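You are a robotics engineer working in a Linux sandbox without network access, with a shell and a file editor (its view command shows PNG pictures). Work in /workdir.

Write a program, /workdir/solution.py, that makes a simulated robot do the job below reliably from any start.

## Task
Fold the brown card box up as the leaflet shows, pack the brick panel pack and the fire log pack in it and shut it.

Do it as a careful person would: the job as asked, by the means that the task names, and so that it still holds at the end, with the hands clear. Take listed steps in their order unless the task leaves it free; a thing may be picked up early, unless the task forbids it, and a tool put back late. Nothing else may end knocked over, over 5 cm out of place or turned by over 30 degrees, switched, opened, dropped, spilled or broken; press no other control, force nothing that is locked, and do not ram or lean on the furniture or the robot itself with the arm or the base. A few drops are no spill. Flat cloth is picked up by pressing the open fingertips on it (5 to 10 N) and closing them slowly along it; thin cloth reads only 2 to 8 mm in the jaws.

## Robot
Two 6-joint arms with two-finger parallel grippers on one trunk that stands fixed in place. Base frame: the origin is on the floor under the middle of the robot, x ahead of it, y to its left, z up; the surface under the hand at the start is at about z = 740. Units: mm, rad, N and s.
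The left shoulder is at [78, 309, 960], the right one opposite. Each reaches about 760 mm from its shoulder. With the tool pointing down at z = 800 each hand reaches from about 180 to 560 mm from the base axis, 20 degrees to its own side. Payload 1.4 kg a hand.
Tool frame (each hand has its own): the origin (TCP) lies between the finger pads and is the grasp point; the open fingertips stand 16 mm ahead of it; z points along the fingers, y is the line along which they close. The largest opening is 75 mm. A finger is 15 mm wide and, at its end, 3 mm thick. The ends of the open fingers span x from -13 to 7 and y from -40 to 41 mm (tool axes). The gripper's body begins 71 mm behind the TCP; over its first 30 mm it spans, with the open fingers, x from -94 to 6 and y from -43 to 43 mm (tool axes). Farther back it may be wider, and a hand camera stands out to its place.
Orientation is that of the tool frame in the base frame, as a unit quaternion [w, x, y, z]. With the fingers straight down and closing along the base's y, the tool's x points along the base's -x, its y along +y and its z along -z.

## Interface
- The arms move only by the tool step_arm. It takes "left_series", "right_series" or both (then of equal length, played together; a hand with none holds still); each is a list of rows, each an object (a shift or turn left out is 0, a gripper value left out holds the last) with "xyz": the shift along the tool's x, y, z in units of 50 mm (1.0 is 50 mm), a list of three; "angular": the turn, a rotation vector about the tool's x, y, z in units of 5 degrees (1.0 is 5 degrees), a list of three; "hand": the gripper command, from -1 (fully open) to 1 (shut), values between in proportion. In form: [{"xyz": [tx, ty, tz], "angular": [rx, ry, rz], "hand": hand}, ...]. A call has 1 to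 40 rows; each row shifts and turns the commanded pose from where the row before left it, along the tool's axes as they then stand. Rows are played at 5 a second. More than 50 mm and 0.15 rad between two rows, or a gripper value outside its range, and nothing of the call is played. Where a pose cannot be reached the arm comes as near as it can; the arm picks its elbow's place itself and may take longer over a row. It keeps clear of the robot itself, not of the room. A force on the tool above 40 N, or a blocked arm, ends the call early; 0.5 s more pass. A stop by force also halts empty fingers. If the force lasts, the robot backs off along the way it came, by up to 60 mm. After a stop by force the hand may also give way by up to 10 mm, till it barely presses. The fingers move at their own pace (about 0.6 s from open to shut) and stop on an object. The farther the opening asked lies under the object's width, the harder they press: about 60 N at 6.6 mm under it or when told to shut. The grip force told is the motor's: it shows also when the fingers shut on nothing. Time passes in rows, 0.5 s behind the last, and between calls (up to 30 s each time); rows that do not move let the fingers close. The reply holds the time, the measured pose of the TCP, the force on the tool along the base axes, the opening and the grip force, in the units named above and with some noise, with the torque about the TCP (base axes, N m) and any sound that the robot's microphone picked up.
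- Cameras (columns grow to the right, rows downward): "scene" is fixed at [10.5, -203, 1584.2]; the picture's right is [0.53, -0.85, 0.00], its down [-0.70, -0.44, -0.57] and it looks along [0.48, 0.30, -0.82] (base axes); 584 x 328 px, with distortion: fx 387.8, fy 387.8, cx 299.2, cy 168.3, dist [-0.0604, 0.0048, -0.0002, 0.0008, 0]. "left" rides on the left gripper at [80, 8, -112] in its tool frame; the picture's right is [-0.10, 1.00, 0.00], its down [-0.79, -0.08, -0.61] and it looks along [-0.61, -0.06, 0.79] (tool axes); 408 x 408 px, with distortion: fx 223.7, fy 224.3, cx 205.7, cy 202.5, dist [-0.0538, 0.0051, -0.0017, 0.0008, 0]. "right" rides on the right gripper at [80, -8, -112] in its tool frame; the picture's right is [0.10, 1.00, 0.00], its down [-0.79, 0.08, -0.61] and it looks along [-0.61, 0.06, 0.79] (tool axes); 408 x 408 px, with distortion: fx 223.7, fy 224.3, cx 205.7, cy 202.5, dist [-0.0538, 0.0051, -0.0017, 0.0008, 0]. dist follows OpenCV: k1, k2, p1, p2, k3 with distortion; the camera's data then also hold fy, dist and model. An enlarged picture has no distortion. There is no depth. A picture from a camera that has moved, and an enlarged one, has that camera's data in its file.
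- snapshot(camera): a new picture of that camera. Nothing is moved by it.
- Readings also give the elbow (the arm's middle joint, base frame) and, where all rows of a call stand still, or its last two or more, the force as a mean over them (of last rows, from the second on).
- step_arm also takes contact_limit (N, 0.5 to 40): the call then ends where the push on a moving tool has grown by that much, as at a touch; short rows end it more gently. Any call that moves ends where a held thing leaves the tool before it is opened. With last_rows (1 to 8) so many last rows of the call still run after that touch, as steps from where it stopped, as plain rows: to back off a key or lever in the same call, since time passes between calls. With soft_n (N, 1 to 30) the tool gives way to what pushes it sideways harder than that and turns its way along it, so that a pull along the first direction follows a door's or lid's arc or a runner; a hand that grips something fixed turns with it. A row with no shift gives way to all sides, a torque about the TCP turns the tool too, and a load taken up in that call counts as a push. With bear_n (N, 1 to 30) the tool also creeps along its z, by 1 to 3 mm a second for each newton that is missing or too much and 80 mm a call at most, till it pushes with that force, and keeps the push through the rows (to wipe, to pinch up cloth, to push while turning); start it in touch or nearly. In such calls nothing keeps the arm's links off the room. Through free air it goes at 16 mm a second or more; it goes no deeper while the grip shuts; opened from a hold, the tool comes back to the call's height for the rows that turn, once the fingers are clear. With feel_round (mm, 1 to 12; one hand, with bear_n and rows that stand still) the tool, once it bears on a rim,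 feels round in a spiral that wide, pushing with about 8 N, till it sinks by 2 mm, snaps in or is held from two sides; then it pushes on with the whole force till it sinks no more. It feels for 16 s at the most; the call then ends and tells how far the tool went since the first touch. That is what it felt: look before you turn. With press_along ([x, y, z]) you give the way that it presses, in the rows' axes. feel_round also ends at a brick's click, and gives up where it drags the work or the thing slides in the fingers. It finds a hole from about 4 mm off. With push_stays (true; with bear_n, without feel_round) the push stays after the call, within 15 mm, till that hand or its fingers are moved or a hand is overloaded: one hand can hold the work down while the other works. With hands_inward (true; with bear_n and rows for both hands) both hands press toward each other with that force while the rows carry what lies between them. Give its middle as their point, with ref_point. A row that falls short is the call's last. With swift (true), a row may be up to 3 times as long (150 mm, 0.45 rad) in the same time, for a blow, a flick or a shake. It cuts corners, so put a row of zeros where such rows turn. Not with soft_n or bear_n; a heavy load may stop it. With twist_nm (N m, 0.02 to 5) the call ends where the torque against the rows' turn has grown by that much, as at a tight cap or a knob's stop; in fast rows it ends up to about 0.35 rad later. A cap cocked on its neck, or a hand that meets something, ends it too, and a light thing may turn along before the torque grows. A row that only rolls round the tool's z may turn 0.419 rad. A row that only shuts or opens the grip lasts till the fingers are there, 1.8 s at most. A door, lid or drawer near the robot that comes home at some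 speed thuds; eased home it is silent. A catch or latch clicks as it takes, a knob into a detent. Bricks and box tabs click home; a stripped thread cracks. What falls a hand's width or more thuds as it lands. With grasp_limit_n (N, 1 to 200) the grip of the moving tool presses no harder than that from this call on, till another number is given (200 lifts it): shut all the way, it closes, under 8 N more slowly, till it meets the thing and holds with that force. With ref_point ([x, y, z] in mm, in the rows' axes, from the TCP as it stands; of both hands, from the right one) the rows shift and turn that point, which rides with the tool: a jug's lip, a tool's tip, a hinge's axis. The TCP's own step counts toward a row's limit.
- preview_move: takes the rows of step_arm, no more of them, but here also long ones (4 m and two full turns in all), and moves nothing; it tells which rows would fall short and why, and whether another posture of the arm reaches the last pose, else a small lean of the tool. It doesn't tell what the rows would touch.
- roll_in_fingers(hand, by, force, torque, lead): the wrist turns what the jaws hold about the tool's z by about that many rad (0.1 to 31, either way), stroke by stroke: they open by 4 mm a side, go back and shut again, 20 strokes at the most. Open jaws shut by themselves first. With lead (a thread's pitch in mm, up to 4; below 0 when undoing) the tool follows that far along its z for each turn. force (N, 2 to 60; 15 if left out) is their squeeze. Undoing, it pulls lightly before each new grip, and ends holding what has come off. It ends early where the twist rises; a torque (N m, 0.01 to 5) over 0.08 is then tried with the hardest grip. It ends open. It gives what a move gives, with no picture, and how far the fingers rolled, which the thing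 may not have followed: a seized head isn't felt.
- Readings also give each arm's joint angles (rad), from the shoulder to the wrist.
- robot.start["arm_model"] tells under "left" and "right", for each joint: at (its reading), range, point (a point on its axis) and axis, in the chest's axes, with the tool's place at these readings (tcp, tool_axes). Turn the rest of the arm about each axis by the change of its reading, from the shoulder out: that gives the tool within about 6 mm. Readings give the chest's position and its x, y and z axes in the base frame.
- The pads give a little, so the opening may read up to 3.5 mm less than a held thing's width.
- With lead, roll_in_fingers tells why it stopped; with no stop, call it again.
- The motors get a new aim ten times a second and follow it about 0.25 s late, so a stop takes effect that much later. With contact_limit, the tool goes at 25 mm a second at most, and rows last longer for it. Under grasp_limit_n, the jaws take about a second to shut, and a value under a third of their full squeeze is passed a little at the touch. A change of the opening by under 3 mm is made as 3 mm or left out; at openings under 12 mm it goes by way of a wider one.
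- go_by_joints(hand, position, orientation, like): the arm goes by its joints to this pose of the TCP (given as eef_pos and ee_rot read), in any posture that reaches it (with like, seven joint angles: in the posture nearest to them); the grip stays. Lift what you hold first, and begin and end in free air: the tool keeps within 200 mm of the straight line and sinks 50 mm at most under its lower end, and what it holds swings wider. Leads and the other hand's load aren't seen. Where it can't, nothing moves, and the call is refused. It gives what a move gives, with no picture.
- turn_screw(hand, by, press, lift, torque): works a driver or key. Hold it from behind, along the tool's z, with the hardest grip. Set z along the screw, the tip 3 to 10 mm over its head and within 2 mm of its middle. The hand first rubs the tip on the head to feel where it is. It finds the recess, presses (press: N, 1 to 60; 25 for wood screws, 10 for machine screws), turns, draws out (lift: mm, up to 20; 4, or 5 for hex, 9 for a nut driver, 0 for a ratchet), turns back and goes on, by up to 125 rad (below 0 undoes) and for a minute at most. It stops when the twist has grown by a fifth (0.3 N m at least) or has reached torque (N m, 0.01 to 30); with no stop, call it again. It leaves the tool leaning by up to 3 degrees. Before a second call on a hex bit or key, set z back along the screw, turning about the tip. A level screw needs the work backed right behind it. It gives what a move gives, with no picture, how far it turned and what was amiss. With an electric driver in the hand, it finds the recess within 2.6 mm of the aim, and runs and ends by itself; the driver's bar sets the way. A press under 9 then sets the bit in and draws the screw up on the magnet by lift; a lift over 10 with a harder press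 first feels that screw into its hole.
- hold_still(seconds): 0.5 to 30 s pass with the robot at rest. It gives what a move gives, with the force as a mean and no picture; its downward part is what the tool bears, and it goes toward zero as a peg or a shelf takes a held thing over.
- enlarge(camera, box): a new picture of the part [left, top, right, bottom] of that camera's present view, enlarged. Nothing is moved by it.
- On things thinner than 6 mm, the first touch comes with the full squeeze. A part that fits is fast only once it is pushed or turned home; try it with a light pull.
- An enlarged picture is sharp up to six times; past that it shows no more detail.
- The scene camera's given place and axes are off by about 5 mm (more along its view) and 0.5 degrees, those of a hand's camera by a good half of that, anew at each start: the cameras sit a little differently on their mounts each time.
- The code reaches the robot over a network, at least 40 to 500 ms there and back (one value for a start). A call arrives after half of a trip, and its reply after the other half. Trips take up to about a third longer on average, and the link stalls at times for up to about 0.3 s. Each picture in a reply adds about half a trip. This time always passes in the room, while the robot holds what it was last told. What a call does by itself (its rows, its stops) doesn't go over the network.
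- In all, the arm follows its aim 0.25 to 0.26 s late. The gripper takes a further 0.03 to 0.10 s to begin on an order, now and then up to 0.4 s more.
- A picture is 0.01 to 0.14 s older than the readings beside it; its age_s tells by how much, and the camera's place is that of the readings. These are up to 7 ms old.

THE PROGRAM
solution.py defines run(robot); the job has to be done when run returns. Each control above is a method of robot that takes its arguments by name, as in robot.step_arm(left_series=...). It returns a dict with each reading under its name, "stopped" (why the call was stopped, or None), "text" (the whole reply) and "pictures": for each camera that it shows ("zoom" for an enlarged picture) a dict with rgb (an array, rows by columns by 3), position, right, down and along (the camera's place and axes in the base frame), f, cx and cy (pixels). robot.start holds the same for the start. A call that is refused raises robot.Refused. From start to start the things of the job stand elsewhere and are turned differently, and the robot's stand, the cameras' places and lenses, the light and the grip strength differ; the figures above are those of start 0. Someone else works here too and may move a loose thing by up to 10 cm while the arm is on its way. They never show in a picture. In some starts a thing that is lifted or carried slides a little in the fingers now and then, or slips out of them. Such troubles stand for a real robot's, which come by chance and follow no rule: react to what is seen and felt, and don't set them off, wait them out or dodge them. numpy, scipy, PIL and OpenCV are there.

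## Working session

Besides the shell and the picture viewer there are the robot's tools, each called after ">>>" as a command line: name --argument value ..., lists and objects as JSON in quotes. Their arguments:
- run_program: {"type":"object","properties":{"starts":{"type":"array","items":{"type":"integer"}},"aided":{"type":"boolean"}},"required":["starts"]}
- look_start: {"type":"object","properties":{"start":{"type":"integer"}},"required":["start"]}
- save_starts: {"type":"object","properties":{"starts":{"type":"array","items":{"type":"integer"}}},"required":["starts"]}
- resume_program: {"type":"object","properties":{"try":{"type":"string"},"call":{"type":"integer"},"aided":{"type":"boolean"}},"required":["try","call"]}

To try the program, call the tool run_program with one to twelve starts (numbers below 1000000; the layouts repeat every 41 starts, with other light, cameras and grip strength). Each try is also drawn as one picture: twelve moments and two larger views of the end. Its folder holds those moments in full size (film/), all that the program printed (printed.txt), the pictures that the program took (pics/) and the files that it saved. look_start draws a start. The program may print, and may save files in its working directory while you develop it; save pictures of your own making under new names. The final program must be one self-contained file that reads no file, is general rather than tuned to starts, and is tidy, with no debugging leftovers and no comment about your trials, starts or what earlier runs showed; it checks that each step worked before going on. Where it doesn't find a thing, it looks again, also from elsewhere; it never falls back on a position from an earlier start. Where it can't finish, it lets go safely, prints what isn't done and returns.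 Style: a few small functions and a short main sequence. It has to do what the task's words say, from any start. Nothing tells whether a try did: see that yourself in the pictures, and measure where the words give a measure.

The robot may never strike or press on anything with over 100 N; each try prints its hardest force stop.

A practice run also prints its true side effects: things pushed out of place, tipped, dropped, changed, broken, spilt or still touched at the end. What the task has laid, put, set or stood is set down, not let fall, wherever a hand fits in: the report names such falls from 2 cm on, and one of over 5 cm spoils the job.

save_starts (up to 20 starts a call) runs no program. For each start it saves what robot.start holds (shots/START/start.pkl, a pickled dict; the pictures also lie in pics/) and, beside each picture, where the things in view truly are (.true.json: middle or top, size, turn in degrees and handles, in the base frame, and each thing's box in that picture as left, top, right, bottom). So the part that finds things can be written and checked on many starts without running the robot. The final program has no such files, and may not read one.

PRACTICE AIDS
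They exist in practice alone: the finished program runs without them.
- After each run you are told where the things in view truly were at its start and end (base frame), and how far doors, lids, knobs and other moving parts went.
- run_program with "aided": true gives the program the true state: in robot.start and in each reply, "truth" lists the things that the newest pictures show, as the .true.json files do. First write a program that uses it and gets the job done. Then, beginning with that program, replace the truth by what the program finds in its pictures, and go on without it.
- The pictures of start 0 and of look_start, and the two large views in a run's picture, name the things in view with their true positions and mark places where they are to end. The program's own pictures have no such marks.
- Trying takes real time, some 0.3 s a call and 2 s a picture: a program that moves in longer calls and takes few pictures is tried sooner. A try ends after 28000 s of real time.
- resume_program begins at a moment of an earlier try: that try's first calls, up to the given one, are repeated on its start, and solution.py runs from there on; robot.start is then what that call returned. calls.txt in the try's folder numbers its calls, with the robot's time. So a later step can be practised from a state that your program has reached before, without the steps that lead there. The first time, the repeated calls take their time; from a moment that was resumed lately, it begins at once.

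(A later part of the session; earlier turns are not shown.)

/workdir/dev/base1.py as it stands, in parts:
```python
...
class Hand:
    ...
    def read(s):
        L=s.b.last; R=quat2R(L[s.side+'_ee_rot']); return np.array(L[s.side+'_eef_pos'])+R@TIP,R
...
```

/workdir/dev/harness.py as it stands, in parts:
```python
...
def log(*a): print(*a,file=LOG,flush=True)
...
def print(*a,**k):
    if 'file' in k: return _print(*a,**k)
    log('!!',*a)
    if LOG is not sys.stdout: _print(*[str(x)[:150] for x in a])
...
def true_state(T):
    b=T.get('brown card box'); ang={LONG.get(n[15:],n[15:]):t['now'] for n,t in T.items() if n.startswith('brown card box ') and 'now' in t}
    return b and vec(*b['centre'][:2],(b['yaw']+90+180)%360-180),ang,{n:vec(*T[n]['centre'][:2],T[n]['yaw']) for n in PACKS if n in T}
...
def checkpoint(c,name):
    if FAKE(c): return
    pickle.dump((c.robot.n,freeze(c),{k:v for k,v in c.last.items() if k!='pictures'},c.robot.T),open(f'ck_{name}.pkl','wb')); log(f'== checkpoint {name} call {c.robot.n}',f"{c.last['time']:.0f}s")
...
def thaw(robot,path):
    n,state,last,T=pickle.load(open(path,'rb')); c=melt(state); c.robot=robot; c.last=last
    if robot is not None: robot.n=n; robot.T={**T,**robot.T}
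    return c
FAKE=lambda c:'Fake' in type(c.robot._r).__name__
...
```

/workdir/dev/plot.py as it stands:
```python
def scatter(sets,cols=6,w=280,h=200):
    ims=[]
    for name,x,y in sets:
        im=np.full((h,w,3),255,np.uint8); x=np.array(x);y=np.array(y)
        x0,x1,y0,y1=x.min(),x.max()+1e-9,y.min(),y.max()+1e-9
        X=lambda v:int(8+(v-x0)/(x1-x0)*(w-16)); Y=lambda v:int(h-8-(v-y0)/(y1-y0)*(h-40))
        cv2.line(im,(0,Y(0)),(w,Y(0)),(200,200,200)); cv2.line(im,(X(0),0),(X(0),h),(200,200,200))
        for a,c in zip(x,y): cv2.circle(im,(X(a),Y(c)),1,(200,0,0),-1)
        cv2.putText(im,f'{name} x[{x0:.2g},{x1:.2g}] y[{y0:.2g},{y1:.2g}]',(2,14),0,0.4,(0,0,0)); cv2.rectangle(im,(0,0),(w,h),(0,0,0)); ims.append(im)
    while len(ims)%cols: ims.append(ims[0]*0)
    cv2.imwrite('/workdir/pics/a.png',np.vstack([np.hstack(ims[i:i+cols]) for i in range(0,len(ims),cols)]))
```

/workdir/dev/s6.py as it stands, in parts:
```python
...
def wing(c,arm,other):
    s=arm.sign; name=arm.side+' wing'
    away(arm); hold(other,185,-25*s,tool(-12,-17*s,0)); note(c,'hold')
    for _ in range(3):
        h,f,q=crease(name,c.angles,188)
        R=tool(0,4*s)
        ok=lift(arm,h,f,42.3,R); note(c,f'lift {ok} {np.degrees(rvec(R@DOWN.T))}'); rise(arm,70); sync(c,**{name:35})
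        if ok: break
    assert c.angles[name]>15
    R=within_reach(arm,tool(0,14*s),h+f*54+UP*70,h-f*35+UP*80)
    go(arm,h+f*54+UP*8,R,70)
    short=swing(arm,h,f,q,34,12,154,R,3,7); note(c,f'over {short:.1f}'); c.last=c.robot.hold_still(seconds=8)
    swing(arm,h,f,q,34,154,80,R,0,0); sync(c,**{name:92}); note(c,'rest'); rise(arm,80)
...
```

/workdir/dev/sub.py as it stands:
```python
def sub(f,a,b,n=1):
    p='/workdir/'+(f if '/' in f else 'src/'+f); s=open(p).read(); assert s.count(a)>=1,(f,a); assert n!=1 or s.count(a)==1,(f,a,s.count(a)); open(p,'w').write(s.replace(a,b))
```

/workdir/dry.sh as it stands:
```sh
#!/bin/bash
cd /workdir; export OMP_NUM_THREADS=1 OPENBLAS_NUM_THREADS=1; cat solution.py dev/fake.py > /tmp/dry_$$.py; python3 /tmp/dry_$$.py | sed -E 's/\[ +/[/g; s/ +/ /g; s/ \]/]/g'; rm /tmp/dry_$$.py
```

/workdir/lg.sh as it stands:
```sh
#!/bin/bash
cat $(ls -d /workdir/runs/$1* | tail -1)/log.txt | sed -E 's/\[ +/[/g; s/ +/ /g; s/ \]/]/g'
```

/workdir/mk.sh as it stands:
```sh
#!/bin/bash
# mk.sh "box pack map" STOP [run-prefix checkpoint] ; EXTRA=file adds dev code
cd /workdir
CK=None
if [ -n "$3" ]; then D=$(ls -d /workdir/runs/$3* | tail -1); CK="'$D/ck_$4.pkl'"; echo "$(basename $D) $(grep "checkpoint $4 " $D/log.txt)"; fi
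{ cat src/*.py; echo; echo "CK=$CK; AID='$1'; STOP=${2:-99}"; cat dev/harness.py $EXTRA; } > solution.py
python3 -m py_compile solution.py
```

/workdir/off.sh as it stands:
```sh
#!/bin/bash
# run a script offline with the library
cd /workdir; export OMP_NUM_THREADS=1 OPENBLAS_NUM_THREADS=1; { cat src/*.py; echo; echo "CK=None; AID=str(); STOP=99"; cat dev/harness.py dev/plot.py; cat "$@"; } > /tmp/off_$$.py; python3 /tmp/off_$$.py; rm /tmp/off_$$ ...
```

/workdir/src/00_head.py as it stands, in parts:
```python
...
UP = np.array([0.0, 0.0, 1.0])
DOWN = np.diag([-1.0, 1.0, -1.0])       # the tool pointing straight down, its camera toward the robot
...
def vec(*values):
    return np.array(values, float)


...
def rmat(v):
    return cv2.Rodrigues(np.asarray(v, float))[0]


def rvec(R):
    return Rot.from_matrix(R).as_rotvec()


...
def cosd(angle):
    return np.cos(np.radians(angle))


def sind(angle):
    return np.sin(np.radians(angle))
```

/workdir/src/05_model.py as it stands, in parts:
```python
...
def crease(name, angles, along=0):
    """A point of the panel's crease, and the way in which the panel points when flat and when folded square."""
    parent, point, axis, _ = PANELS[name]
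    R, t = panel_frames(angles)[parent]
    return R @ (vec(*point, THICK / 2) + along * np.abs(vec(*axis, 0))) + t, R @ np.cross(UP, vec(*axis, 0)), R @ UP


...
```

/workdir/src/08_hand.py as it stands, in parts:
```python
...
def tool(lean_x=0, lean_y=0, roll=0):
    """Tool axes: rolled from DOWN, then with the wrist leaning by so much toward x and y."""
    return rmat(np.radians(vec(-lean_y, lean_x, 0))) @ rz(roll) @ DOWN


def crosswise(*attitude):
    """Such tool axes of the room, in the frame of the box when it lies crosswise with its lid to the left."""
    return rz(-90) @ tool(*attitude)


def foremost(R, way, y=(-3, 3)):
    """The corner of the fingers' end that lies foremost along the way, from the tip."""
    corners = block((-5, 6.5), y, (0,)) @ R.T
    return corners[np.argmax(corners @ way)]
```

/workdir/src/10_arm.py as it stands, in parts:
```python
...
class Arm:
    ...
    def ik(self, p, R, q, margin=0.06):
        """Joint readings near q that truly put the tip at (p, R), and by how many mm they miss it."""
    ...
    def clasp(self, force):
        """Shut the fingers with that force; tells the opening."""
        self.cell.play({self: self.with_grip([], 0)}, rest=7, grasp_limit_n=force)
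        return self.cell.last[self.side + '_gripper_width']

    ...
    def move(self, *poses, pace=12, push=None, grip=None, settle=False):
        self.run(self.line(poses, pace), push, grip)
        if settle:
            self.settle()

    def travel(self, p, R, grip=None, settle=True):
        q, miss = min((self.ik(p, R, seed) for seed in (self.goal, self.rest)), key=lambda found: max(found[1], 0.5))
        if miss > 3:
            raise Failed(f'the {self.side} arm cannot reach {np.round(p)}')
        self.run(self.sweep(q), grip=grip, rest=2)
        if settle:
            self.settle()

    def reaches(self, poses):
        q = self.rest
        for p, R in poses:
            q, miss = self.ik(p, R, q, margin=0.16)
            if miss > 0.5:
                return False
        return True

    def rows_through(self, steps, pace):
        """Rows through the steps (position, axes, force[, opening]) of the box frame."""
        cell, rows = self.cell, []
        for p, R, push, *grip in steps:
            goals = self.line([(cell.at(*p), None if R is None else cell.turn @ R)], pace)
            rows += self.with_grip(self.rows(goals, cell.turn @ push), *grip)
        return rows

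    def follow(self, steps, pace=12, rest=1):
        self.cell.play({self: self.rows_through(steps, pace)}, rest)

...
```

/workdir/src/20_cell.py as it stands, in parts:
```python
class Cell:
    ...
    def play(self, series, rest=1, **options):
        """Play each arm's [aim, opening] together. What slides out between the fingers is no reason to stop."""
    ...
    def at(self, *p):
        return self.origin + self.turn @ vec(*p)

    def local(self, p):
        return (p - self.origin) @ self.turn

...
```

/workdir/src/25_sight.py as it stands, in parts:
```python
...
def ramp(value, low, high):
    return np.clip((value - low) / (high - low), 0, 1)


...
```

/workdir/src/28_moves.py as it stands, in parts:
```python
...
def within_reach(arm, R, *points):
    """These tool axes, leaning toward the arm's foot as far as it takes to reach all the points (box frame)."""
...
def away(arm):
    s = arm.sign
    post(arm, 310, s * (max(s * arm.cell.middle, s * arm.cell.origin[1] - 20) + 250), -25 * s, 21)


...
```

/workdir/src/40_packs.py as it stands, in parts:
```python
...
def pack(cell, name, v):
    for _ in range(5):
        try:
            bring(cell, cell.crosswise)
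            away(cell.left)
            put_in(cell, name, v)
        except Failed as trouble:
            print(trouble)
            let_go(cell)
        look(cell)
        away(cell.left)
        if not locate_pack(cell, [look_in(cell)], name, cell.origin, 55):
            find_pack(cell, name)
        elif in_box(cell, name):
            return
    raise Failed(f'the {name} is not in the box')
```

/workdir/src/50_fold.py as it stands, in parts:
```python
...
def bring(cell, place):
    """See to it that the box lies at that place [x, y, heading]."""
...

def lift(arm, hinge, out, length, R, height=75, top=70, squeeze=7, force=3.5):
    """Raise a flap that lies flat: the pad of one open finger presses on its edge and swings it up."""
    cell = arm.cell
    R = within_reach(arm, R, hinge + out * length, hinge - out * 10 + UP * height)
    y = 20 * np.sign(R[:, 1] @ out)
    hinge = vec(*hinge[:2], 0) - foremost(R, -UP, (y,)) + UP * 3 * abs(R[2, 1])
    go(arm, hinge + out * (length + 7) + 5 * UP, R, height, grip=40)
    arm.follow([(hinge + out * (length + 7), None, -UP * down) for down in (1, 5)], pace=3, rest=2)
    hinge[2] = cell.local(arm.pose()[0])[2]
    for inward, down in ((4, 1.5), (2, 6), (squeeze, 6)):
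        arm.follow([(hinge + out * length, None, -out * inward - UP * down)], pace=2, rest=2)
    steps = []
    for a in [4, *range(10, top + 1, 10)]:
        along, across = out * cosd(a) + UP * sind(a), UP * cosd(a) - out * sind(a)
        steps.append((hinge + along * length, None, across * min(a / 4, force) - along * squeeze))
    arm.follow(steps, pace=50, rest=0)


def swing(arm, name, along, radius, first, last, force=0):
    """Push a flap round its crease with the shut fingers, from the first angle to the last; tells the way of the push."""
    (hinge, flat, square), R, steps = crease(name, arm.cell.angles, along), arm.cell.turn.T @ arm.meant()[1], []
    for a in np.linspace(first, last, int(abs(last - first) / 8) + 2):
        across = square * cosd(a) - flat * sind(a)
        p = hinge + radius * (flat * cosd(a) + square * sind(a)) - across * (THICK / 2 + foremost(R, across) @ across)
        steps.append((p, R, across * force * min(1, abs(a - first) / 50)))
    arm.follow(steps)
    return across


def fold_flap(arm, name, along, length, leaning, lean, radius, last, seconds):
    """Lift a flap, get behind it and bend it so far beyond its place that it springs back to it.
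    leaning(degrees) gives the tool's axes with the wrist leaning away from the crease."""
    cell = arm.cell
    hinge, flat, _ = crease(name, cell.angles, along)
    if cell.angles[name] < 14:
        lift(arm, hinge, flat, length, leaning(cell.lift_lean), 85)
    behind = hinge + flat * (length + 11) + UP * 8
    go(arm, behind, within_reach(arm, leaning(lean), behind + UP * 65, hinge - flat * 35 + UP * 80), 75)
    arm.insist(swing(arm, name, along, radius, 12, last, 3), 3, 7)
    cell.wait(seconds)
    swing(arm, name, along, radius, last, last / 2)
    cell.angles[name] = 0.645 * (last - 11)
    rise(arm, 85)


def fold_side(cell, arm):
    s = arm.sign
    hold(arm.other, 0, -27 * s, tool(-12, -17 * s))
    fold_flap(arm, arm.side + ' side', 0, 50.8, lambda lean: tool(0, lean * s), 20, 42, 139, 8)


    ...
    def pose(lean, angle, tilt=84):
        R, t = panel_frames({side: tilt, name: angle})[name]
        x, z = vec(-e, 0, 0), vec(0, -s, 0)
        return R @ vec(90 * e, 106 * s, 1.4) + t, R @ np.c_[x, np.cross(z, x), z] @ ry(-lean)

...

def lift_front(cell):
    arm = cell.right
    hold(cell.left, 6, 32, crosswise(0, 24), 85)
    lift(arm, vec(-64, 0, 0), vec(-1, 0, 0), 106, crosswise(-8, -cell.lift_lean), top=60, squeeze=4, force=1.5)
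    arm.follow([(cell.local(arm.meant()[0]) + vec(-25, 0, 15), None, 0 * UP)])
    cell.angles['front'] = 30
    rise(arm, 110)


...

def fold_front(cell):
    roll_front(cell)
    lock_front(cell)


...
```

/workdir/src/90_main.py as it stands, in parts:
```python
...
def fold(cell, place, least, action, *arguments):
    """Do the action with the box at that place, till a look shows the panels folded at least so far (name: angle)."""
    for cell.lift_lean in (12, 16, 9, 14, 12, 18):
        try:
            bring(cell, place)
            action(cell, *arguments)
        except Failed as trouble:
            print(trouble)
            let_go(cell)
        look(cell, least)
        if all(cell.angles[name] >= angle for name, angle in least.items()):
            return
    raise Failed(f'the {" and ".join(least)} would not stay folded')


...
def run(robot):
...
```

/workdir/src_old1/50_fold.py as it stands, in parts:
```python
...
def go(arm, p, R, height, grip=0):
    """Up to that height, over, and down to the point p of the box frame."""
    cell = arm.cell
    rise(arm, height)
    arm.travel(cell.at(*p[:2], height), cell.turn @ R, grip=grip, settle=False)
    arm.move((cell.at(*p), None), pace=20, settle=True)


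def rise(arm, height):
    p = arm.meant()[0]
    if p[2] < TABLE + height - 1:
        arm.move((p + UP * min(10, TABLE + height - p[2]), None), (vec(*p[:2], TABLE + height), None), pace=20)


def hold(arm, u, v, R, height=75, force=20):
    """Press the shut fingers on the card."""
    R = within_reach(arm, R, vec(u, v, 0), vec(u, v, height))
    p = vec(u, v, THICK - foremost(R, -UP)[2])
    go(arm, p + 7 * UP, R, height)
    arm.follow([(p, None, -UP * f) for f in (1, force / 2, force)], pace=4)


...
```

```bash
cd /workdir && cat > /tmp/ed.py <<'E'
exec(open('dev/sub.py').read())
import re
s=open('src/50_fold.py').read()
a=s.index('def lift(arm'); b=s.index('def swing(')
s=s[:a]+'''def lift(arm, hinge, out, length, height=75, top=70, squeeze=10, force=3.5, lean=3, tilt=0, yaw=0):
    """Raise a flap that lies flat: the lowest corner of one open finger presses on its edge and swings it up."""
    cell = arm.cell
    sideways = np.cross(out, UP) * np.sign(np.cross(out, UP) @ cell.turn[0])      # along the crease, away from the robot
    for tilt in range(tilt, 30, 2):
        R = rmat(np.cross(UP, out) * np.radians(lean)) @ rmat(np.cross(sideways, UP) * np.radians(tilt)) @ cell.turn.T @ DOWN
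        R = rmat(np.cross(sideways, out) * np.radians(min(tilt, yaw))) @ R
        if arm.reaches([(cell.at(*hinge + out * length * cosd(a) + UP * length * sind(a) + out * 20), cell.turn @ R) for a in (0, top)]):
            break
    y = 20 * np.sign(R[:, 1] @ out)
    hinge = vec(*hinge[:2], 0) - foremost(R, -UP, (y,)) + UP * 3 * abs(R[2, 1])
    go(arm, hinge + out * (length + 7) + 5 * UP, R, height, grip=40)
    arm.follow([(hinge + out * (length + 7), None, -UP * down) for down in (1, 5)], pace=3, rest=2)
    hinge[2] = cell.local(arm.pose()[0])[2]
    for inward, down in ((4, 3), (2, 6), (squeeze, 6)):
        arm.follow([(hinge + out * length, None, -out * inward - UP * down)], pace=2, rest=2)
    steps = []
    for a in range(10, top + 1, 10):
        along, across = out * cosd(a) + UP * sind(a), UP * cosd(a) - out * sind(a)
        steps.append((hinge + along * length, None, across * min(a / 4, force) - along * squeeze))
    arm.follow(steps, pace=50, rest=0)
    log('   lift', tilt, np.degrees(rvec(cell.turn @ R @ DOWN.T)))


'''+s[b:]
s=s.replace("lift(arm, hinge, flat, length, leaning(cell.lift_lean), 85)","lift(arm, hinge, flat, length, 85, **cell.lift_args)")
s=s.replace("106, crosswise(-8, -cell.lift_lean), top=60, squeeze=4, force=1.5)","106, top=60, squeeze=4, force=1.5, tilt=8)")
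open('src/50_fold.py','w').write(s)
E
python3 /tmp/ed.py; cat > dev/x1.py <<'E'
def experiment(c):
    bring(c, vec(310, np.clip(c.edge - 242, 0, 100), 0)); checkpoint(c,'a')
    for arm in (c.right,c.left):
        s=arm.sign; name=arm.side+' wing'
        hold(arm.other, 185, -25 * s, tool(-12, -17 * s), 85)
        for kw in (dict(lean=3,yaw=8,squeeze=7),dict(lean=3,yaw=8,squeeze=11),dict(lean=-3,yaw=8,squeeze=11),dict(lean=3,yaw=0,squeeze=11)):
            hinge, flat, _ = crease(name, c.angles, 182)
            log(kw); lift(arm,hinge,flat,42.3,85,**kw); rise(arm,80)
            if not FAKE(c):
                c.place,ang,_=true_state(c.robot.T)
                if ang[name]>2: break
        rise(arm.other,85)
E
EXTRA=dev/x1.py ./mk.sh "box pack map" 99 058_start9 10; sed -n 1,40p dev/fake.py | cut -c1-200
```

```text
058_start9 == checkpoint 10 call 588 1118s
_rows=Arm.rows
def rows_(self,goals,push=None):
    self.__dict__.setdefault('_t',[]).extend(goals); return _rows(self,goals,push)
Arm.rows=rows_; Arm.trace=property(lambda s:s.__dict__.setdefault('_t',[])); Arm.learn=lambda s:None
class Fake:
    class Refused(Exception): pass
    def __init__(s,start,cell=None):
        s.start=start; s.r={k:v for k,v in (cell.last if cell else start).items() if k!='pictures'}; s.r['text']=''; s.r['stopped']=None
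        s.arms={k:Arm(None,k,start) for k in('left','right')}
        s.aim={k:(getattr(cell,k).aim.copy() if cell else a.rest.copy()) for k,a in s.arms.items()}
        for a in s.arms.values(): a.truly=a.fk
    def step_arm(s,**kw):
        r=dict(s.r); c=s.spy.cell; s.g={k:r[k+'_gripper_width'] for k in s.arms}
        for A in c.arms:
            if not hasattr(A,'now'): A.now=A.goal
        n=max(len(kw.get(k+'_series') or []) for k in s.arms)
        G={A.side:A.trace[:] for A in c.arms}
        for i in range(max(map(len,G.values()))):
            for A in c.arms:
                if i<len(G[A.side]): A.now=G[A.side][i]
                s.g[A.side]=A.grip
            clearance(s)
        for A in c.arms: A.trace.clear()
        for k,a in s.arms.items():
            rows=kw.get(k+'_series') or []
            assert len(rows)<=40
            q=np.array(r[k+'_joint angles'])
            for row in rows:
                p,R=a.fk(s.aim[k])[:2]; p=p-R@TIP; d=np.array(row.get('xyz',[0,0,0]))*50; w=np.radians(np.array(row.get('angular',[0,0,0]))*5)
                assert np.linalg.norm(d)<=50 and np.linalg.norm(w)<=0.15,(d,w)
                p,R=p+R@d,R@rmat(w); s.aim[k],m=a.ik(p+R@TIP,R,s.aim[k],0)
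                if m>1: log('FAKE miss',k,m)
                q[JOINTS]=getattr(c,k).goal
                if 'hand' in row: r[k+'_gripper_width']=round((1-row['hand'])*37.5,1)
            r[k+'_joint angles']=list(q)
        r['time']+=0.5+0.2*max(len(kw.get(k+'_series') or []) for k in s.arms); s.r=r
        return r
    def hold_still(s,**kw): return s.r
    def snapshot(s,camera): return dict(s.r,pictures={camera:s.start['pictures'][camera]})
    def enlarge(s,camera,box): return dict(s.r,pictures={'zoom':s.start['pictures'][camera]})
```

```bash
cd /workdir && sed -n 95,119p dev/fake.py | cut -c1-220; S=9 QUICK=1 ./dry.sh | tail -20
```

```text
            d=(tH.query(H,distance_upper_bound=70)[0].min(),tB.query(H[hi],distance_upper_bound=40)[0].min())
            out.append((min(d[0],60,2*d[1])-0.15*np.hypot(*a[:2])-0.02*abs(a[2]),u,v,a,d))
    out.sort(key=lambda o:-o[0]); n=0
    for sc,u,v,a,d in out:
        R=c.turn@nominal@tool(*a); p=c.at(u,v,3)
        if not other.reaches([(p,R),(p+UP*90,R)]): continue
        q=other.ik(p,R,other.rest)[0]; H,_,L=body(other,q,0)
        dl=min(tL.query(H)[0].min()-36,tH.query(L)[0].min()-36,tL.query(L)[0].min()-72); foot=guard(H,L,other.sign)
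        if dl<20 or foot<8: continue
        log('   HOLD',other.side,u,v,a,np.round(d),round(dl),round(foot)); n+=1
        if n>=top: break
_note=note
def note(c,s):
    w={k:int(v) for k,v in WORST.items() if v<(25 if k=='hands' else 4 if 'finger' in k else 10) and ('finger' not in k or os.environ.get('FING'))}; WORST.clear()
    if w or s.startswith('DONE'): log('  >',s,w,*[WHERE[k] for k in w if 'rod' in k or k=='hands' or 'guard' in k])
_Spy=Spy
class Spy(_Spy):
    def __init__(s,r): super().__init__(r); r.spy=s
import json,glob
_st=pickle.load(open(f'/workdir/shots/{_n}/start.pkl','rb'))
_st['truth']=[t for f in glob.glob(f'/workdir/shots/{_n}/pics/*.true.json') for t in json.load(open(f))['things']]+[dict(name='brass tie rod',centre=[*ROD,836])]
Arm.clasp=(lambda old:lambda s,f:(old(s,f),{12:45}.get(f,3))[1])(Arm.clasp)
_put=put_in
def put_in(c,name,v): _put(c,name,v); c.packs[name]=np.r_[c.at(3,v,0)[:2],c.heading]
os.chdir('/tmp'); run(Fake(_st,thaw(None,CK) if CK else None))
{'lean': 3, 'yaw': 8, 'squeeze': 7}
 raise Failed(f'the {self.side} arm cannot reach {np.round(p)}')
Failed: the right arm cannot reach [501. -21. 825.]
```

```bash
cd /workdir && cat > /tmp/ed.py <<'E'
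exec(open('dev/sub.py').read())
sub('src/28_moves.py','''    cell = arm.cell
    rise(arm, height)
    arm.travel(cell.at(*p[:2], height), cell.turn @ R, grip=grip, settle=False)
    arm.move((cell.at(*p), None), pace=20, settle=True)''','''    cell, over = arm.cell, vec(*p[:2], height)
    rise(arm, height)
    arm.travel(cell.at(*over), cell.turn @ within_reach(arm, R, over), grip=grip, settle=False)
    arm.move((cell.at(*p), cell.turn @ R), pace=20, settle=True)''')
sub('src/50_fold.py','for a in (0, top)]','for a in (0, 25)]')
sub('src/50_fold.py','''        steps.append((hinge + along * length, None, across * min(a / 4, force) - along * squeeze))
    arm.follow(steps, pace=50, rest=0)''','''        steps.append((hinge + along * length, None, across * min(a / 4, force) - along * squeeze))
    arm.follow(steps, pace=50, rest=0)''')
sub('src/50_fold.py','top=70, squeeze=10','top=60, squeeze=10')
E
python3 /tmp/ed.py; EXTRA=dev/x1.py ./mk.sh "box pack map" 99 058_start9 10;  S=9 ./dry.sh | tail -20
```

```text
058_start9 == checkpoint 10 call 588 1118s
{'lean': 3, 'yaw': 8, 'squeeze': 7}
 raise Failed(f'the {self.side} arm cannot reach {np.round(p)}')
Failed: the right arm cannot reach [500. -21. 747.]
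```

```bash
cd /workdir && cat > /tmp/ed.py <<'E'
exec(open('dev/sub.py').read())
sub('src/50_fold.py','''[(cell.at(*hinge + out * length * cosd(a) + UP * length * sind(a) + out * 20), cell.turn @ R) for a in (0, 25)]''','''[(cell.at(*hinge + out * length * cosd(a) + UP * length * sind(a) - out * 20 + 6 * sideways), cell.turn @ R) for a in (0, top)]''')
E
python3 /tmp/ed.py; sed -i 's/for kw in (.*/for kw in (dict(lean=7,yaw=8,squeeze=7),dict(lean=7,yaw=8,squeeze=11),dict(lean=7,yaw=0,squeeze=11),dict(lean=12,yaw=8,squeeze=14)):/' dev/x1.py; EXTRA=dev/x1.py ./mk.sh "box pack map" 99 058_start9 10;  S=9 ./dry.sh | tail -20
```

```text
058_start9 == checkpoint 10 call 588 1118s
{'lean': 7, 'yaw': 8, 'squeeze': 7}
 lift 10 [6.3 -10.5 -8.6]
{'lean': 7, 'yaw': 8, 'squeeze': 11}
 lift 10 [6.3 -10.5 -8.6]
 > lift {'right-J6': 8}
{'lean': 7, 'yaw': 0, 'squeeze': 11}
 > lift {'right-J6': 8}
 raise Failed(f'the {self.side} arm cannot reach {np.round(p)}')
Failed: the right arm cannot reach [498. 8. 781.]
```

```bash
cd /workdir && cat > /tmp/a.py <<'E'
c=thaw(None,'runs/058_start9/ck_10.pkl')
arm=c.right
print(np.degrees(arm.limits).T)
for p in ((498,-14,742),(498,8,781)):
  for tilt in (0,6,10,16,22,28):
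    R=tool(-tilt,-7); q,m=arm.ik(vec(*p),R,arm.rest,0.16); print(p,tilt,np.degrees(q),round(m,1))
E
./off.sh /tmp/a.py
```

```text
!! [[-148.  -88.    2.  -88.    2. -118.]
 [ 173.  118.  175.   88.  178.  118.]]
!! (498, -14, 742) 0 [28.1 96.5 24.1 78.8 83.3 31.2] 77.7
!! (498, -14, 742) 6 [29.  81.3 24.1 70.8 86.3 32.1] 10.4
!! (498, -14, 742) 10 [29.7 70.7 44.  56.4 88.4 32.7] 0.0
!! (498, -14, 742) 16 [30.7 62.7 60.3 42.8 91.6 33.4] 0.0
!! (498, -14, 742) 22 [31.9 57.2 72.1 31.3 95.1 33.8] 0.0
!! (498, -14, 742) 28 [33.1 53.2 81.8 20.6 98.6 34. ] 0.0
!! (498, 8, 781) 0 [30.  86.3 24.1 78.8 83.5 33. ] 200.2
!! (498, 8, 781) 6 [30.9 90.3 24.1 78.8 86.6 34.1] 44.0
!! (498, 8, 781) 10 [31.6 76.8 24.1 71.5 88.8 34.6] 8.8
!! (498, 8, 781) 16 [32.7 63.3 49.8 52.7 92.2 35.3] 0.0
!! (498, 8, 781) 22 [33.9 56.5 63.9 40.4 95.8 35.7] 0.0
!! (498, 8, 781) 28 [35.2 51.7 74.7 29.5 99.6 35.9] 0.0
```

```bash
cd /workdir && sed -i 's/- out \* 20 + 6 \* sideways/- out * 20 + 16 * sideways/' src/50_fold.py; EXTRA=dev/x1.py ./mk.sh "box pack map" 99 058_start9 10;  S=9 ./dry.sh | tail -20
```

```text
058_start9 == checkpoint 10 call 588 1118s
{'lean': 7, 'yaw': 8, 'squeeze': 7}
 lift 12 [6.1 -12.5 -8.7]
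{'lean': 7, 'yaw': 8, 'squeeze': 11}
 lift 12 [6.1 -12.5 -8.7]
{'lean': 7, 'yaw': 0, 'squeeze': 11}
 lift 14 [7. -14. -0.9]
{'lean': 12, 'yaw': 8, 'squeeze': 14}
 lift 8 [11.4 -8.8 -8.8]
{'lean': 7, 'yaw': 8, 'squeeze': 7}
 lift 0 [-7. 0. 0.]
 > lift {'hands': 13} (array([495., 56., 825.]), ['run', 'travel', 'go', 'hold', 'experiment'])
{'lean': 7, 'yaw': 8, 'squeeze': 11}
 lift 0 [-7. 0. 0.]
{'lean': 7, 'yaw': 0, 'squeeze': 11}
 lift 0 [-7. 0. 0.]
{'lean': 12, 'yaw': 8, 'squeeze': 14}
 lift 0 [-12. 0. 0.]
```

>>> resume_program --try "058_start9" --call 588 --aided true

```text
start 9: the program ran to its end; ended at 1219 s after 56 calls; force stops 0; side effects: none; picture: runs/059_start9/film.png
truly, at the start (base frame, mm): brown card box middle [381.0, 49.0, 741.0], turned -50.0 degrees; brick panel pack middle [590.0, -63.0, 748.0], turned 35.0 degrees; brown card box inside top [383.0, 50.0, 743.0], turned -50.0 degrees; fire log pack middle [463.0, -139.0, 748.0], turned 76.0 degrees; brown card box left side middle [316.0, 128.0, 741.0], turned to -0.0 degrees (shut 90.0, open 0.0); stair tread middle [434.0, -642.0, 773.0], turned -94.0 degrees; brown card box left front ear middle [247.0, 70.0, 741.0], turned to -0.0 degrees (shut 90.0, open 0.0); brown card box left back ear middle [384.0, 185.0, 741.0], turned to 0.0 degrees (shut 90.0, open 0.0); brown card box front wall middle [312.0, -8.0, 741.0], turned to -0.0 degrees (shut 90.0, open 0.0); brown card box back wall middle [450.0, 107.0, 741.0], turned to -0.0 degrees (shut 90.0, open 0.0); stair tread middle [500.0, -638.0, 773.0], turned -85.0 degrees; brown card box wall top middle [290.0, -27.0, 741.0], turned to -0.0 degrees (shut 90.0, open 0.0); brown card box left lid wing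 middle [459.0, 233.0, 741.0], turned to 0.0 degrees (shut 90.0, open 0.0); stair floor board middle [525.0, -480.0, 771.0], turned -90.0 degrees; brown card box inner wall middle [268.0, -45.0, 741.0], turned to -0.0 degrees (shut 90.0, open 0.0); stair tread middle [433.0, -320.0, 773.0], turned 96.0 degrees
truly, at the end (base frame, mm): brown card box middle [309.0, 81.0, 742.0], turned -90.0 degrees; brick panel pack middle [274.0, -281.0, 748.0], turned 16.0 degrees; brown card box inside top [311.0, 81.0, 743.0], turned -90.0 degrees; fire log pack middle [308.0, -396.0, 748.0], turned 31.0 degrees; brown card box left lid wing middle [487.0, 171.0, 745.0], turned to 9.3 degrees (shut 90.0, open 0.0); brown card box lid middle [483.0, 81.0, 741.0], turned to 0.0 degrees (shut 90.0, open 0.0); brown card box right lid wing middle [486.0, -10.0, 743.0], turned to 3.5 degrees (shut 90.0, open 0.0); brown card box lid flap middle [563.0, 80.0, 742.0], turned to 0.0 degrees (shut 90.0, open 0.0); brown card box left back ear middle [375.0, 130.0, 767.0], turned to 79.3 degrees (shut 90.0, open 0.0); brown card box back wall middle [399.0, 81.0, 742.0], turned to -0.1 degrees (shut 90.0, open 0.0); brown card box right back ear middle [372.0, 33.0, 767.0], turned to 85.2 degrees (shut 90.0, open 0.0); brown card box left side middle [309.0, 158.0, 767.0], turned to 89.2 degrees (shut 90.0, open 0.0); brown card box right side middle [309.0, 4.0, 767.0], turned to 89.2 degrees (shut 90.0, open 0.0); brown card box wall top middle [248.0, 82.0, 793.0], turned to 89.6 degrees (shut 90.0, open 0.0); brown card box front wall middle [245.0, 82.0, 767.0], turned to 89.4 degrees (shut 90.0, open 0.0); leaflet middle [784.0, 25.0, 873.0], turned -99.0 degrees
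truly, parts that move: brown card box left side turns from 90 (shut) to 0 (open) degrees: -0 at the start, -0 to 136.7 on the way, 89.2 at the end; brown card box left front ear turns from 90 (shut) to 0 (open) degrees: -0 at the start, -4.3 to 149.5 on the way, 89.6 at the end; brown card box left back ear turns from 90 (shut) to 0 (open) degrees: 0 at the start, -4.3 to 135.1 on the way, 79.3 at the end; brown card box front wall turns from 90 (shut) to 0 (open) degrees: -0 at the start, -0.1 to 92.9 on the way, 89.4 at the end; brown card box back wall turns from 90 (shut) to 0 (open) degrees: -0 at the start, -2.5 to 1.6 on the way, -0.1 at the end; brown card box wall top turns from 90 (shut) to 0 (open) degrees: -0 at the start, -0 to 93.1 on the way, 89.6 at the end; brown card box left lid wing turns from 90 (shut) to 0 (open) degrees: 0 at the start, 0 to 29.5 on the way, 9.3 at the end; brown card box inner wall turns from 90 (shut) to 0 (open) degrees: -0 at the start, -0 to 102.7 on the way, 89.6 at the end
```

```bash
cd /workdir && cat > mv.sh <<'E'
#!/bin/bash
# mv.sh run pattern [keep-regex]: calls, with only the angles that match
d=$(ls -d /workdir/runs/$1* | tail -1)
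grep -E "$2" $d/moves.txt | python3 -c "
import sys,re
keep=sys.argv[1]
for l in sys.stdin:
    l=re.sub(r' (\w+)=-?\d+',lambda m:m.group(0) if re.fullmatch(keep,m.group(1)) else '',l.rstrip()); l=re.sub(r' \d+s ([a-z_]+)\S*',r' \1',l,1); print(l[:200])" "${3:-.*}"
E
chmod +x mv.sh; ./mv.sh 059 ' lift' 'RW|LW|lid'; ./lg.sh 059 | grep -i checkp; cat > dev/x1.py <<'E'
def experiment(c):
    for arm,kw in ((c.right,dict(lean=7,yaw=8,squeeze=13)),(c.left,dict(lean=7,yaw=8,squeeze=13))):
        s=arm.sign; name=arm.side+' wing'
        hold(arm.other, 185, -25 * s, tool(-12, -17 * s), 85, 24)
        hinge, flat, _ = crease(name, c.angles, 182)
        log(kw); lift(arm,hinge,flat,42.3,85,**kw); rise(arm,80)
        if not FAKE(c): c.place,ang,_=true_state(c.robot.T)
        rise(arm.other,85); away(arm.other)
E
EXTRA=dev/x1.py ./mk.sh "box pack map" 99 059_start9 a; S=9 ./dry.sh | tail
```

```text
#617 lift R[190.1 -104.8 3.3] e[-1. -2.1 -0.8] w39.7 box(309,81;0)
#618 lift R[189.5 -92.9 4.5] e[-1.6 2.8 1.2] w40.3 box(309,81;0)
#619 lift R[189.5 -98. 2.5] e[-1.6 -2.3 -0.8] w39.7 box(309,81;0)
#620 lift R[189.6 -92.3 4.8] e[-1.4 3.4 1.5] w40.6 box(309,81;0)
#621 lift R[185.6 -31.9 37.6] e[-5.4 42.7 -2.4] w40.0 box(309,81;0) RW=4
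#638 lift L[176.7 102.2 1.9] e[-0.3 0.7 -0.9] w40.0 box(309,81;0) RW=4
#639 lift L[177.2 93.2 3.5] e[0.2 -1.2 1.7] w40.3 box(309,81;0) RW=4
#640 lift L[176.9 93.5 2.5] e[-0.1 -0.9 0.6] w40.0 box(309,81;0) RW=4
#641 lift L[177. 92. 3.1] e[-0. -2.5 1.2] w40.6 box(309,81;0) RW=4
#642 lift L[177.4 85.4 24.1] e[0.4 12.1 -14.4] w40.6 box(309,81;0) LW=30 RW=4
== checkpoint a call 603 1149s
059_start9 == checkpoint a call 603 1149s
{'lean': 7, 'yaw': 8, 'squeeze': 13}
 lift 12 [6.1 -12.5 -8.7]
{'lean': 7, 'yaw': 8, 'squeeze': 13}
 lift 0 [-7. 0. 0.]<string>:5: DeprecationWarning: 'count' is passed as positional argument
```

```bash
cd /workdir && sed -i "s/l=re.sub(r' \\\\d+s (\[a-z_\]+)\\\\S\*',r' \\\\1',l,1)/l=re.sub(r' \\\\d+s ([a-z_]+)\\\\S*',r' \\\\1',l,count=1)/" mv.sh; cat > /tmp/ed.py <<'E'
exec(open('dev/sub.py').read())
s=open('src/50_fold.py').read()
a=s.index('    steps = []\n    for a in range(10, top + 1, 10):'); b=s.index("    log('   lift'")
s=s[:a]+'''    for _ in range(9):
        p = cell.local(arm.pose()[0]) - hinge
        angle = max(0, np.degrees(np.arctan2(p[2], p @ out)))
        if angle > top - 15 or np.hypot(p[2], p @ out) < length - 12:
            break
        along, across = out * cosd(angle) + UP * sind(angle), UP * cosd(angle) - out * sind(angle)
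        arm.follow([(hinge + (out * cosd(angle + 12) + UP * sind(angle + 12)) * length, None, across * force - along * squeeze)], pace=50)
'''+s[b:]
open('src/50_fold.py','w').write(s)
E
python3 /tmp/ed.py; sed -i 's/squeeze=13/squeeze=11/g; s/-25 \* s, tool/-50 * s, tool/' dev/x1.py; EXTRA=dev/x1.py ./mk.sh "box pack map" 99 059_start9 a; S=9 ./dry.sh | tail
```

```text
059_start9 == checkpoint a call 603 1149s
{'lean': 7, 'yaw': 8, 'squeeze': 11}
 lift 12 [6.1 -12.5 -8.7]
{'lean': 7, 'yaw': 8, 'squeeze': 11}
 lift 0 [-7. 0. 0.]
```

>>> resume_program --try "059_start9" --call 603 --aided true

```text
start 9: the program ran to its end; ended at 1234 s after 51 calls; force stops 0; side effects: none; picture: runs/060_start9/film.png
truly, at the start (base frame, mm): brown card box middle [381.0, 49.0, 741.0], turned -50.0 degrees; brick panel pack middle [590.0, -63.0, 748.0], turned 35.0 degrees; brown card box inside top [383.0, 50.0, 743.0], turned -50.0 degrees; fire log pack middle [463.0, -139.0, 748.0], turned 76.0 degrees; brown card box left side middle [316.0, 128.0, 741.0], turned to -0.0 degrees (shut 90.0, open 0.0); stair tread middle [434.0, -642.0, 773.0], turned -94.0 degrees; brown card box left front ear middle [247.0, 70.0, 741.0], turned to -0.0 degrees (shut 90.0, open 0.0); brown card box left back ear middle [384.0, 185.0, 741.0], turned to 0.0 degrees (shut 90.0, open 0.0); brown card box front wall middle [312.0, -8.0, 741.0], turned to -0.0 degrees (shut 90.0, open 0.0); brown card box back wall middle [450.0, 107.0, 741.0], turned to -0.0 degrees (shut 90.0, open 0.0); stair tread middle [500.0, -638.0, 773.0], turned -85.0 degrees; brown card box wall top middle [290.0, -27.0, 741.0], turned to -0.0 degrees (shut 90.0, open 0.0);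 brown card box left lid wing middle [459.0, 233.0, 741.0], turned to 0.0 degrees (shut 90.0, open 0.0); stair floor board middle [525.0, -480.0, 771.0], turned -90.0 degrees; brown card box inner wall middle [268.0, -45.0, 741.0], turned to -0.0 degrees (shut 90.0, open 0.0); stair tread middle [433.0, -320.0, 773.0], turned 96.0 degrees
truly, at the end (base frame, mm): brown card box middle [309.0, 81.0, 742.0], turned -90.0 degrees; brick panel pack middle [274.0, -281.0, 748.0], turned 16.0 degrees; brown card box inside top [311.0, 81.0, 743.0], turned -90.0 degrees; fire log pack middle [308.0, -396.0, 748.0], turned 31.0 degrees; brown card box left lid wing middle [487.0, 165.0, 755.0], turned to 47.9 degrees (shut 90.0, open 0.0); brown card box lid middle [484.0, 81.0, 741.0], turned to 0.0 degrees (shut 90.0, open 0.0); brown card box left back ear middle [375.0, 130.0, 767.0], turned to 79.3 degrees (shut 90.0, open 0.0); brown card box lid flap middle [564.0, 81.0, 742.0], turned to 0.1 degrees (shut 90.0, open 0.0); brown card box back wall middle [399.0, 81.0, 742.0], turned to -0.0 degrees (shut 90.0, open 0.0); brown card box right back ear middle [373.0, 32.0, 767.0], turned to 85.2 degrees (shut 90.0, open 0.0); brown card box left side middle [309.0, 158.0, 767.0], turned to 89.2 degrees (shut 90.0, open 0.0); brown card box right lid wing middle [487.0, -9.0, 746.0], turned to 14.4 degrees (shut 90.0, open 0.0); brass tie rod middle [455.0, -208.0, 836.0], turned 90.0 degrees; brown card box right side middle [309.0, 4.0, 767.0], turned to 89.2 degrees (shut 90.0, open 0.0); brown card box left front ear middle [248.0, 128.0, 767.0], turned to 89.6 degrees (shut 90.0, open 0.0); brown card box wall top middle [248.0, 81.0, 793.0], turned to 89.6 degrees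 (shut 90.0, open 0.0)
truly, parts that move: brown card box left side turns from 90 (shut) to 0 (open) degrees: -0 at the start, -0 to 89.2 on the way, 89.2 at the end; brown card box left front ear turns from 90 (shut) to 0 (open) degrees: -0 at the start, -0 to 89.6 on the way, 89.6 at the end; brown card box left back ear turns from 90 (shut) to 0 (open) degrees: 0 at the start, 0 to 79.4 on the way, 79.3 at the end; brown card box front wall turns from 90 (shut) to 0 (open) degrees: -0 at the start, -0 to 89.4 on the way, 89.4 at the end; brown card box back wall turns from 90 (shut) to 0 (open) degrees: -0 at the start, -0.7 to 0.3 on the way, -0 at the end; brown card box wall top turns from 90 (shut) to 0 (open) degrees: -0 at the start, -0 to 89.6 on the way, 89.6 at the end; brown card box left lid wing turns from 90 (shut) to 0 (open) degrees: 0 at the start, 0 to 74.9 on the way, 47.9 at the end; brown card box inner wall turns from 90 (shut) to 0 (open) degrees: -0 at the start, -0 to 89.6 on the way, 89.6 at the end
```

```bash
cd /workdir && ./mv.sh 060 ' lift' 'RW|LW|lid'
```

```text
#617 lift R[188. -104.8 3.3] e[-3.1 -2.1 -0.8] w39.7 box(309,81;0)
#618 lift R[188.5 -93.6 3.5] e[-2.5 2.1 0.2] w40.3 box(309,81;0)
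#619 lift R[187.9 -97.1 2.3] e[-3.1 -1.4 -1.] w39.7 box(309,81;0)
#620 lift R[188.1 -90.6 4.5] e[-2.9 5.1 1.2] w41.0 box(309,81;0)
#621 lift R[189.5 -88.2 17.] e[-1.5 6.3 3.5] w41.0 box(309,81;0) RW=16
#622 lift R[188. -81.5 31.8] e[-3. 7.2 5.2] w41.0 box(309,81;0) RW=38
#641 lift L[176.1 102.1 2.2] e[-0.9 0.7 -0.6] w39.7 box(309,81;0) RW=14
#642 lift L[175.4 93.8 2.6] e[-1.6 -0.6 0.4] w40.3 box(309,81;0) RW=14
#643 lift L[175.4 94.8 2.] e[-1.5 0.3 -0.2] w39.7 box(309,81;0) RW=14
#644 lift L[176.1 91. 3.6] e[-0.9 -3.5 1.4] w41.0 box(309,81;0) RW=14
#645 lift L[176.6 89.6 14.2] e[-0.4 -3.6 1.8] w41.0 box(309,81;0) LW=13 RW=14
#646 lift L[176.9 88.6 17.1] e[-0.1 -0.2 -6.1] w41.0 box(309,81;0) LW=18 RW=14
#647 lift L[177. 87.6 18.6] e[-0. 0.5 -7.5] w41.0 box(309,81;0) LW=20 RW=14
#648 lift L[176.5 86.2 22.1] e[-0.5 0.2 -5.5] w41.0 box(309,81;0) LW=25 RW=14
#649 lift L[176.4 81.6 30.5] e[-0.6 -1.9 -0.1] w41.0 box(309,81;0) LW=39 RW=14
#650 lift L[175.9 61.9 44.5] e[-1.1 -14. 7.3] w40.3 box(309,81;0) LW=75 RW=14
```

```bash
cd /workdir && cat > /tmp/ed.py <<'E'
exec(open('dev/sub.py').read())
s=open('src/50_fold.py').read()
a=s.index('def lift(arm'); b=s.index('def swing(')
s=s[:a]+'''def sprung_back(angle):
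    """Where a crease comes to rest after it was bent so far."""
    return max(0, 0.645 * (angle - 11))


def lift(arm, name, along, length, squeeze=11, force=3.8, tilt=0):
    """Raise a flap that lies flat: the lowest corner of one open finger presses on its edge and swings it up."""
    cell = arm.cell
    hinge, out, _ = crease(name, cell.angles, along)
    ahead = np.cross(out, UP) * np.sign(np.cross(out, UP) @ cell.turn[0])       # along the crease, away from the robot

    def radial(angle):
        return out * cosd(angle) + UP * sind(angle)

    for tilt in range(tilt, 30, 2):
        R = rmat(np.cross(UP, 7 * out - tilt * ahead) * np.pi / 180) @ cell.turn.T @ DOWN
        R = rmat(np.cross(ahead, out) * np.radians(min(tilt, 8))) @ R
        if arm.reaches([(cell.at(*hinge + length * radial(a) - 20 * out + 16 * ahead), cell.turn @ R) for a in (0, 60)]):
            break
    edge = vec(*hinge[:2], 0.4) + out * length - foremost(R, -UP, (20 * np.sign(R[:, 1] @ out),))
    go(arm, edge + 7 * out + 5 * UP, R, 85, grip=40)
    arm.follow([(edge + 7 * out, None, -UP * down) for down in (1, 5)], pace=3, rest=2)
    edge[2] = cell.local(arm.pose()[0])[2]
    for inward, down in ((4, 3), (2, 6), (squeeze, 6)):
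        arm.follow([(edge, None, -out * inward - UP * down)], pace=2, rest=2)
    centre, angle = cell.local(arm.pose()[0]) - length * out, 0
    for _ in range(9):
        arm.follow([(edge + length * (radial(angle + 12) - out), None, force * radial(angle + 90) - squeeze * radial(angle))], pace=50)
        p = cell.local(arm.pose()[0]) - centre
        if np.hypot(p[2], p @ out) < length - 10:
            break
        before, angle = angle, max(angle, np.degrees(np.arctan2(p[2], p @ out)))
        force *= 1.15 if angle < before + 7 else 1
        if angle > 42:
            break
    cell.angles[name] = max(cell.angles[name], sprung_back(angle))
    p = cell.local(arm.pose()[0])
    arm.follow([(p, None, 0 * UP), (p + 18 * out + 12 * UP, None, 0 * UP)])


'''+s[b:]
s=s.replace('''    if cell.angles[name] < 14:
        lift(arm, hinge, flat, length, 85, **cell.lift_args)
''','''    for _ in range(3):
        if cell.angles[name] < 14:
            lift(arm, name, along, length)
''')
s=s.replace("cell.angles[name] = 0.645 * (last - 11)","cell.angles[name] = sprung_back(last)")
s=s.replace("hold(arm.other, 185, -25 * s,","hold(arm.other, 185, -40 * s,").replace("hold(arm.other, 0, -27 * s,","hold(arm.other, 0, -32 * s,")
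a=s.index('def lift_front'); b=s.index('def fold_front')
s=s[:a]+'''def hold_floor(cell):
    hold(cell.left, 12, 32, crosswise(0, 24), 85)


def lift_front(cell):
    hold_floor(cell)
    lift(cell.right, 'front', 0, 106, squeeze=6, force=1.5, tilt=8)
    rise(cell.right, 110)


def far_finger(u, z, lean, opening=0, force=0, way=0):
    """The step that puts the right hand's finger that is nearer to the lid at (u, z)."""
    return (vec(u - opening / 2 * cosd(lean), 0, z - opening / 2 * sind(lean)), crosswise(-8 * ramp(u, -40, -120), -lean),
            force * vec(cosd(way), 0, sind(way)), opening)


def roll_front(cell):
    """Push the lifted front wall up and curl its top and inner wall over the ears, till the open jaws straddle them."""
    arm = cell.right
    hold_floor(cell)
    go(arm, *far_finger(-185, 35, 20)[:2], 110)
    arc = [far_finger(-67 - 106 * cosd(a), 106 * sind(a) - 16, 20, 62 * (a > 55), 1.5, 90 - a) for a in (15, 25, 35, 45, 55, 60, 70, 80, 90)]
    for steps in ([far_finger(-185, 11, 20)] + arc[:5], arc[5:],
                  [far_finger(-48, 88, 20, 62, 3, -20), far_finger(-33, 78, 20, 62, 3.5, -45), far_finger(-24, 68, 24, 62, 4, -70)]):
        arm.follow(steps)
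    cell.angles.update(front=90, top=90, inner=90)
    for angle, lean in ((-8, 24), (8, 22), (24, 19), (40, 15), (52, 10), (62, 5)):
        u, z = -57 + 33 * cosd(angle), 53 - 33 * sind(angle)
        arm.follow([far_finger(u, z, lean, (u + 65) / cosd(lean), 6, -65)], rest=2)


def lock_front(cell):
    """Squeeze the double wall; stroke it up so that its tabs clear the floor, then down till they click into it."""
    arm, R, p, clicks = cell.right, crosswise(), vec(-60.4, 0, 19), cell.clicks
    arm.follow([(p + [7, 0, 0], R, -UP), (p + [4, 0, 0], R, 0 * UP)], rest=2)
    arm.clasp(10)
    for force in (5, 9, 13, 17):
        if cell.last['right_gripper_width'] > 11:
            arm.follow([(p, R, force * UP)], rest=2)
    p[2] = cell.local(arm.pose()[0])[2]
    for grip, force in ((12, 8), (12, 16), (12, 22), (12, 27), (17, 27), (8, 27)):
        if cell.clicks == clicks and cell.local(arm.pose()[0])[2] > 10:
            cell.play({arm: arm.rows_through([(p, R, -force * UP)], 20)}, rest=2, grasp_limit_n=grip)
    p[2] = cell.local(arm.pose()[0])[2] + 4
    arm.follow([(p, R, -12 * UP), (p, R, -3 * UP)], rest=2)
    arm.run([arm.goal], push=-UP, grip=19, rest=2)
    arm.run([arm.goal], grip=40, rest=3)
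    rise(arm, 80)


'''+s[b:]
open('src/50_fold.py','w').write(s)
sub('src/90_main.py','for cell.lift_lean in (12, 16, 9, 14, 12, 18):','for _ in range(5):')
E
python3 /tmp/ed.py; ./mk.sh "box pack map" 10 058_start13 8; S=13 ./dry.sh | tail
```

```text
058_start13 == checkpoint 8 call 580 1144s
 > roll_front {'hands': 22, 'left-right back ear': 1} (array([370. , -25.3, 762.8]), ['follow', 'roll_front', 'g', 'fold_front', 'fold'])
 > lock_front {'hands': 13, 'left-right back ear': 1} (array([370. , -25.4, 759.]), ['follow', 'lock_front', 'g', 'fold_front', 'fold'])
 > level_front {'left-right back ear': 1}
stopped
```

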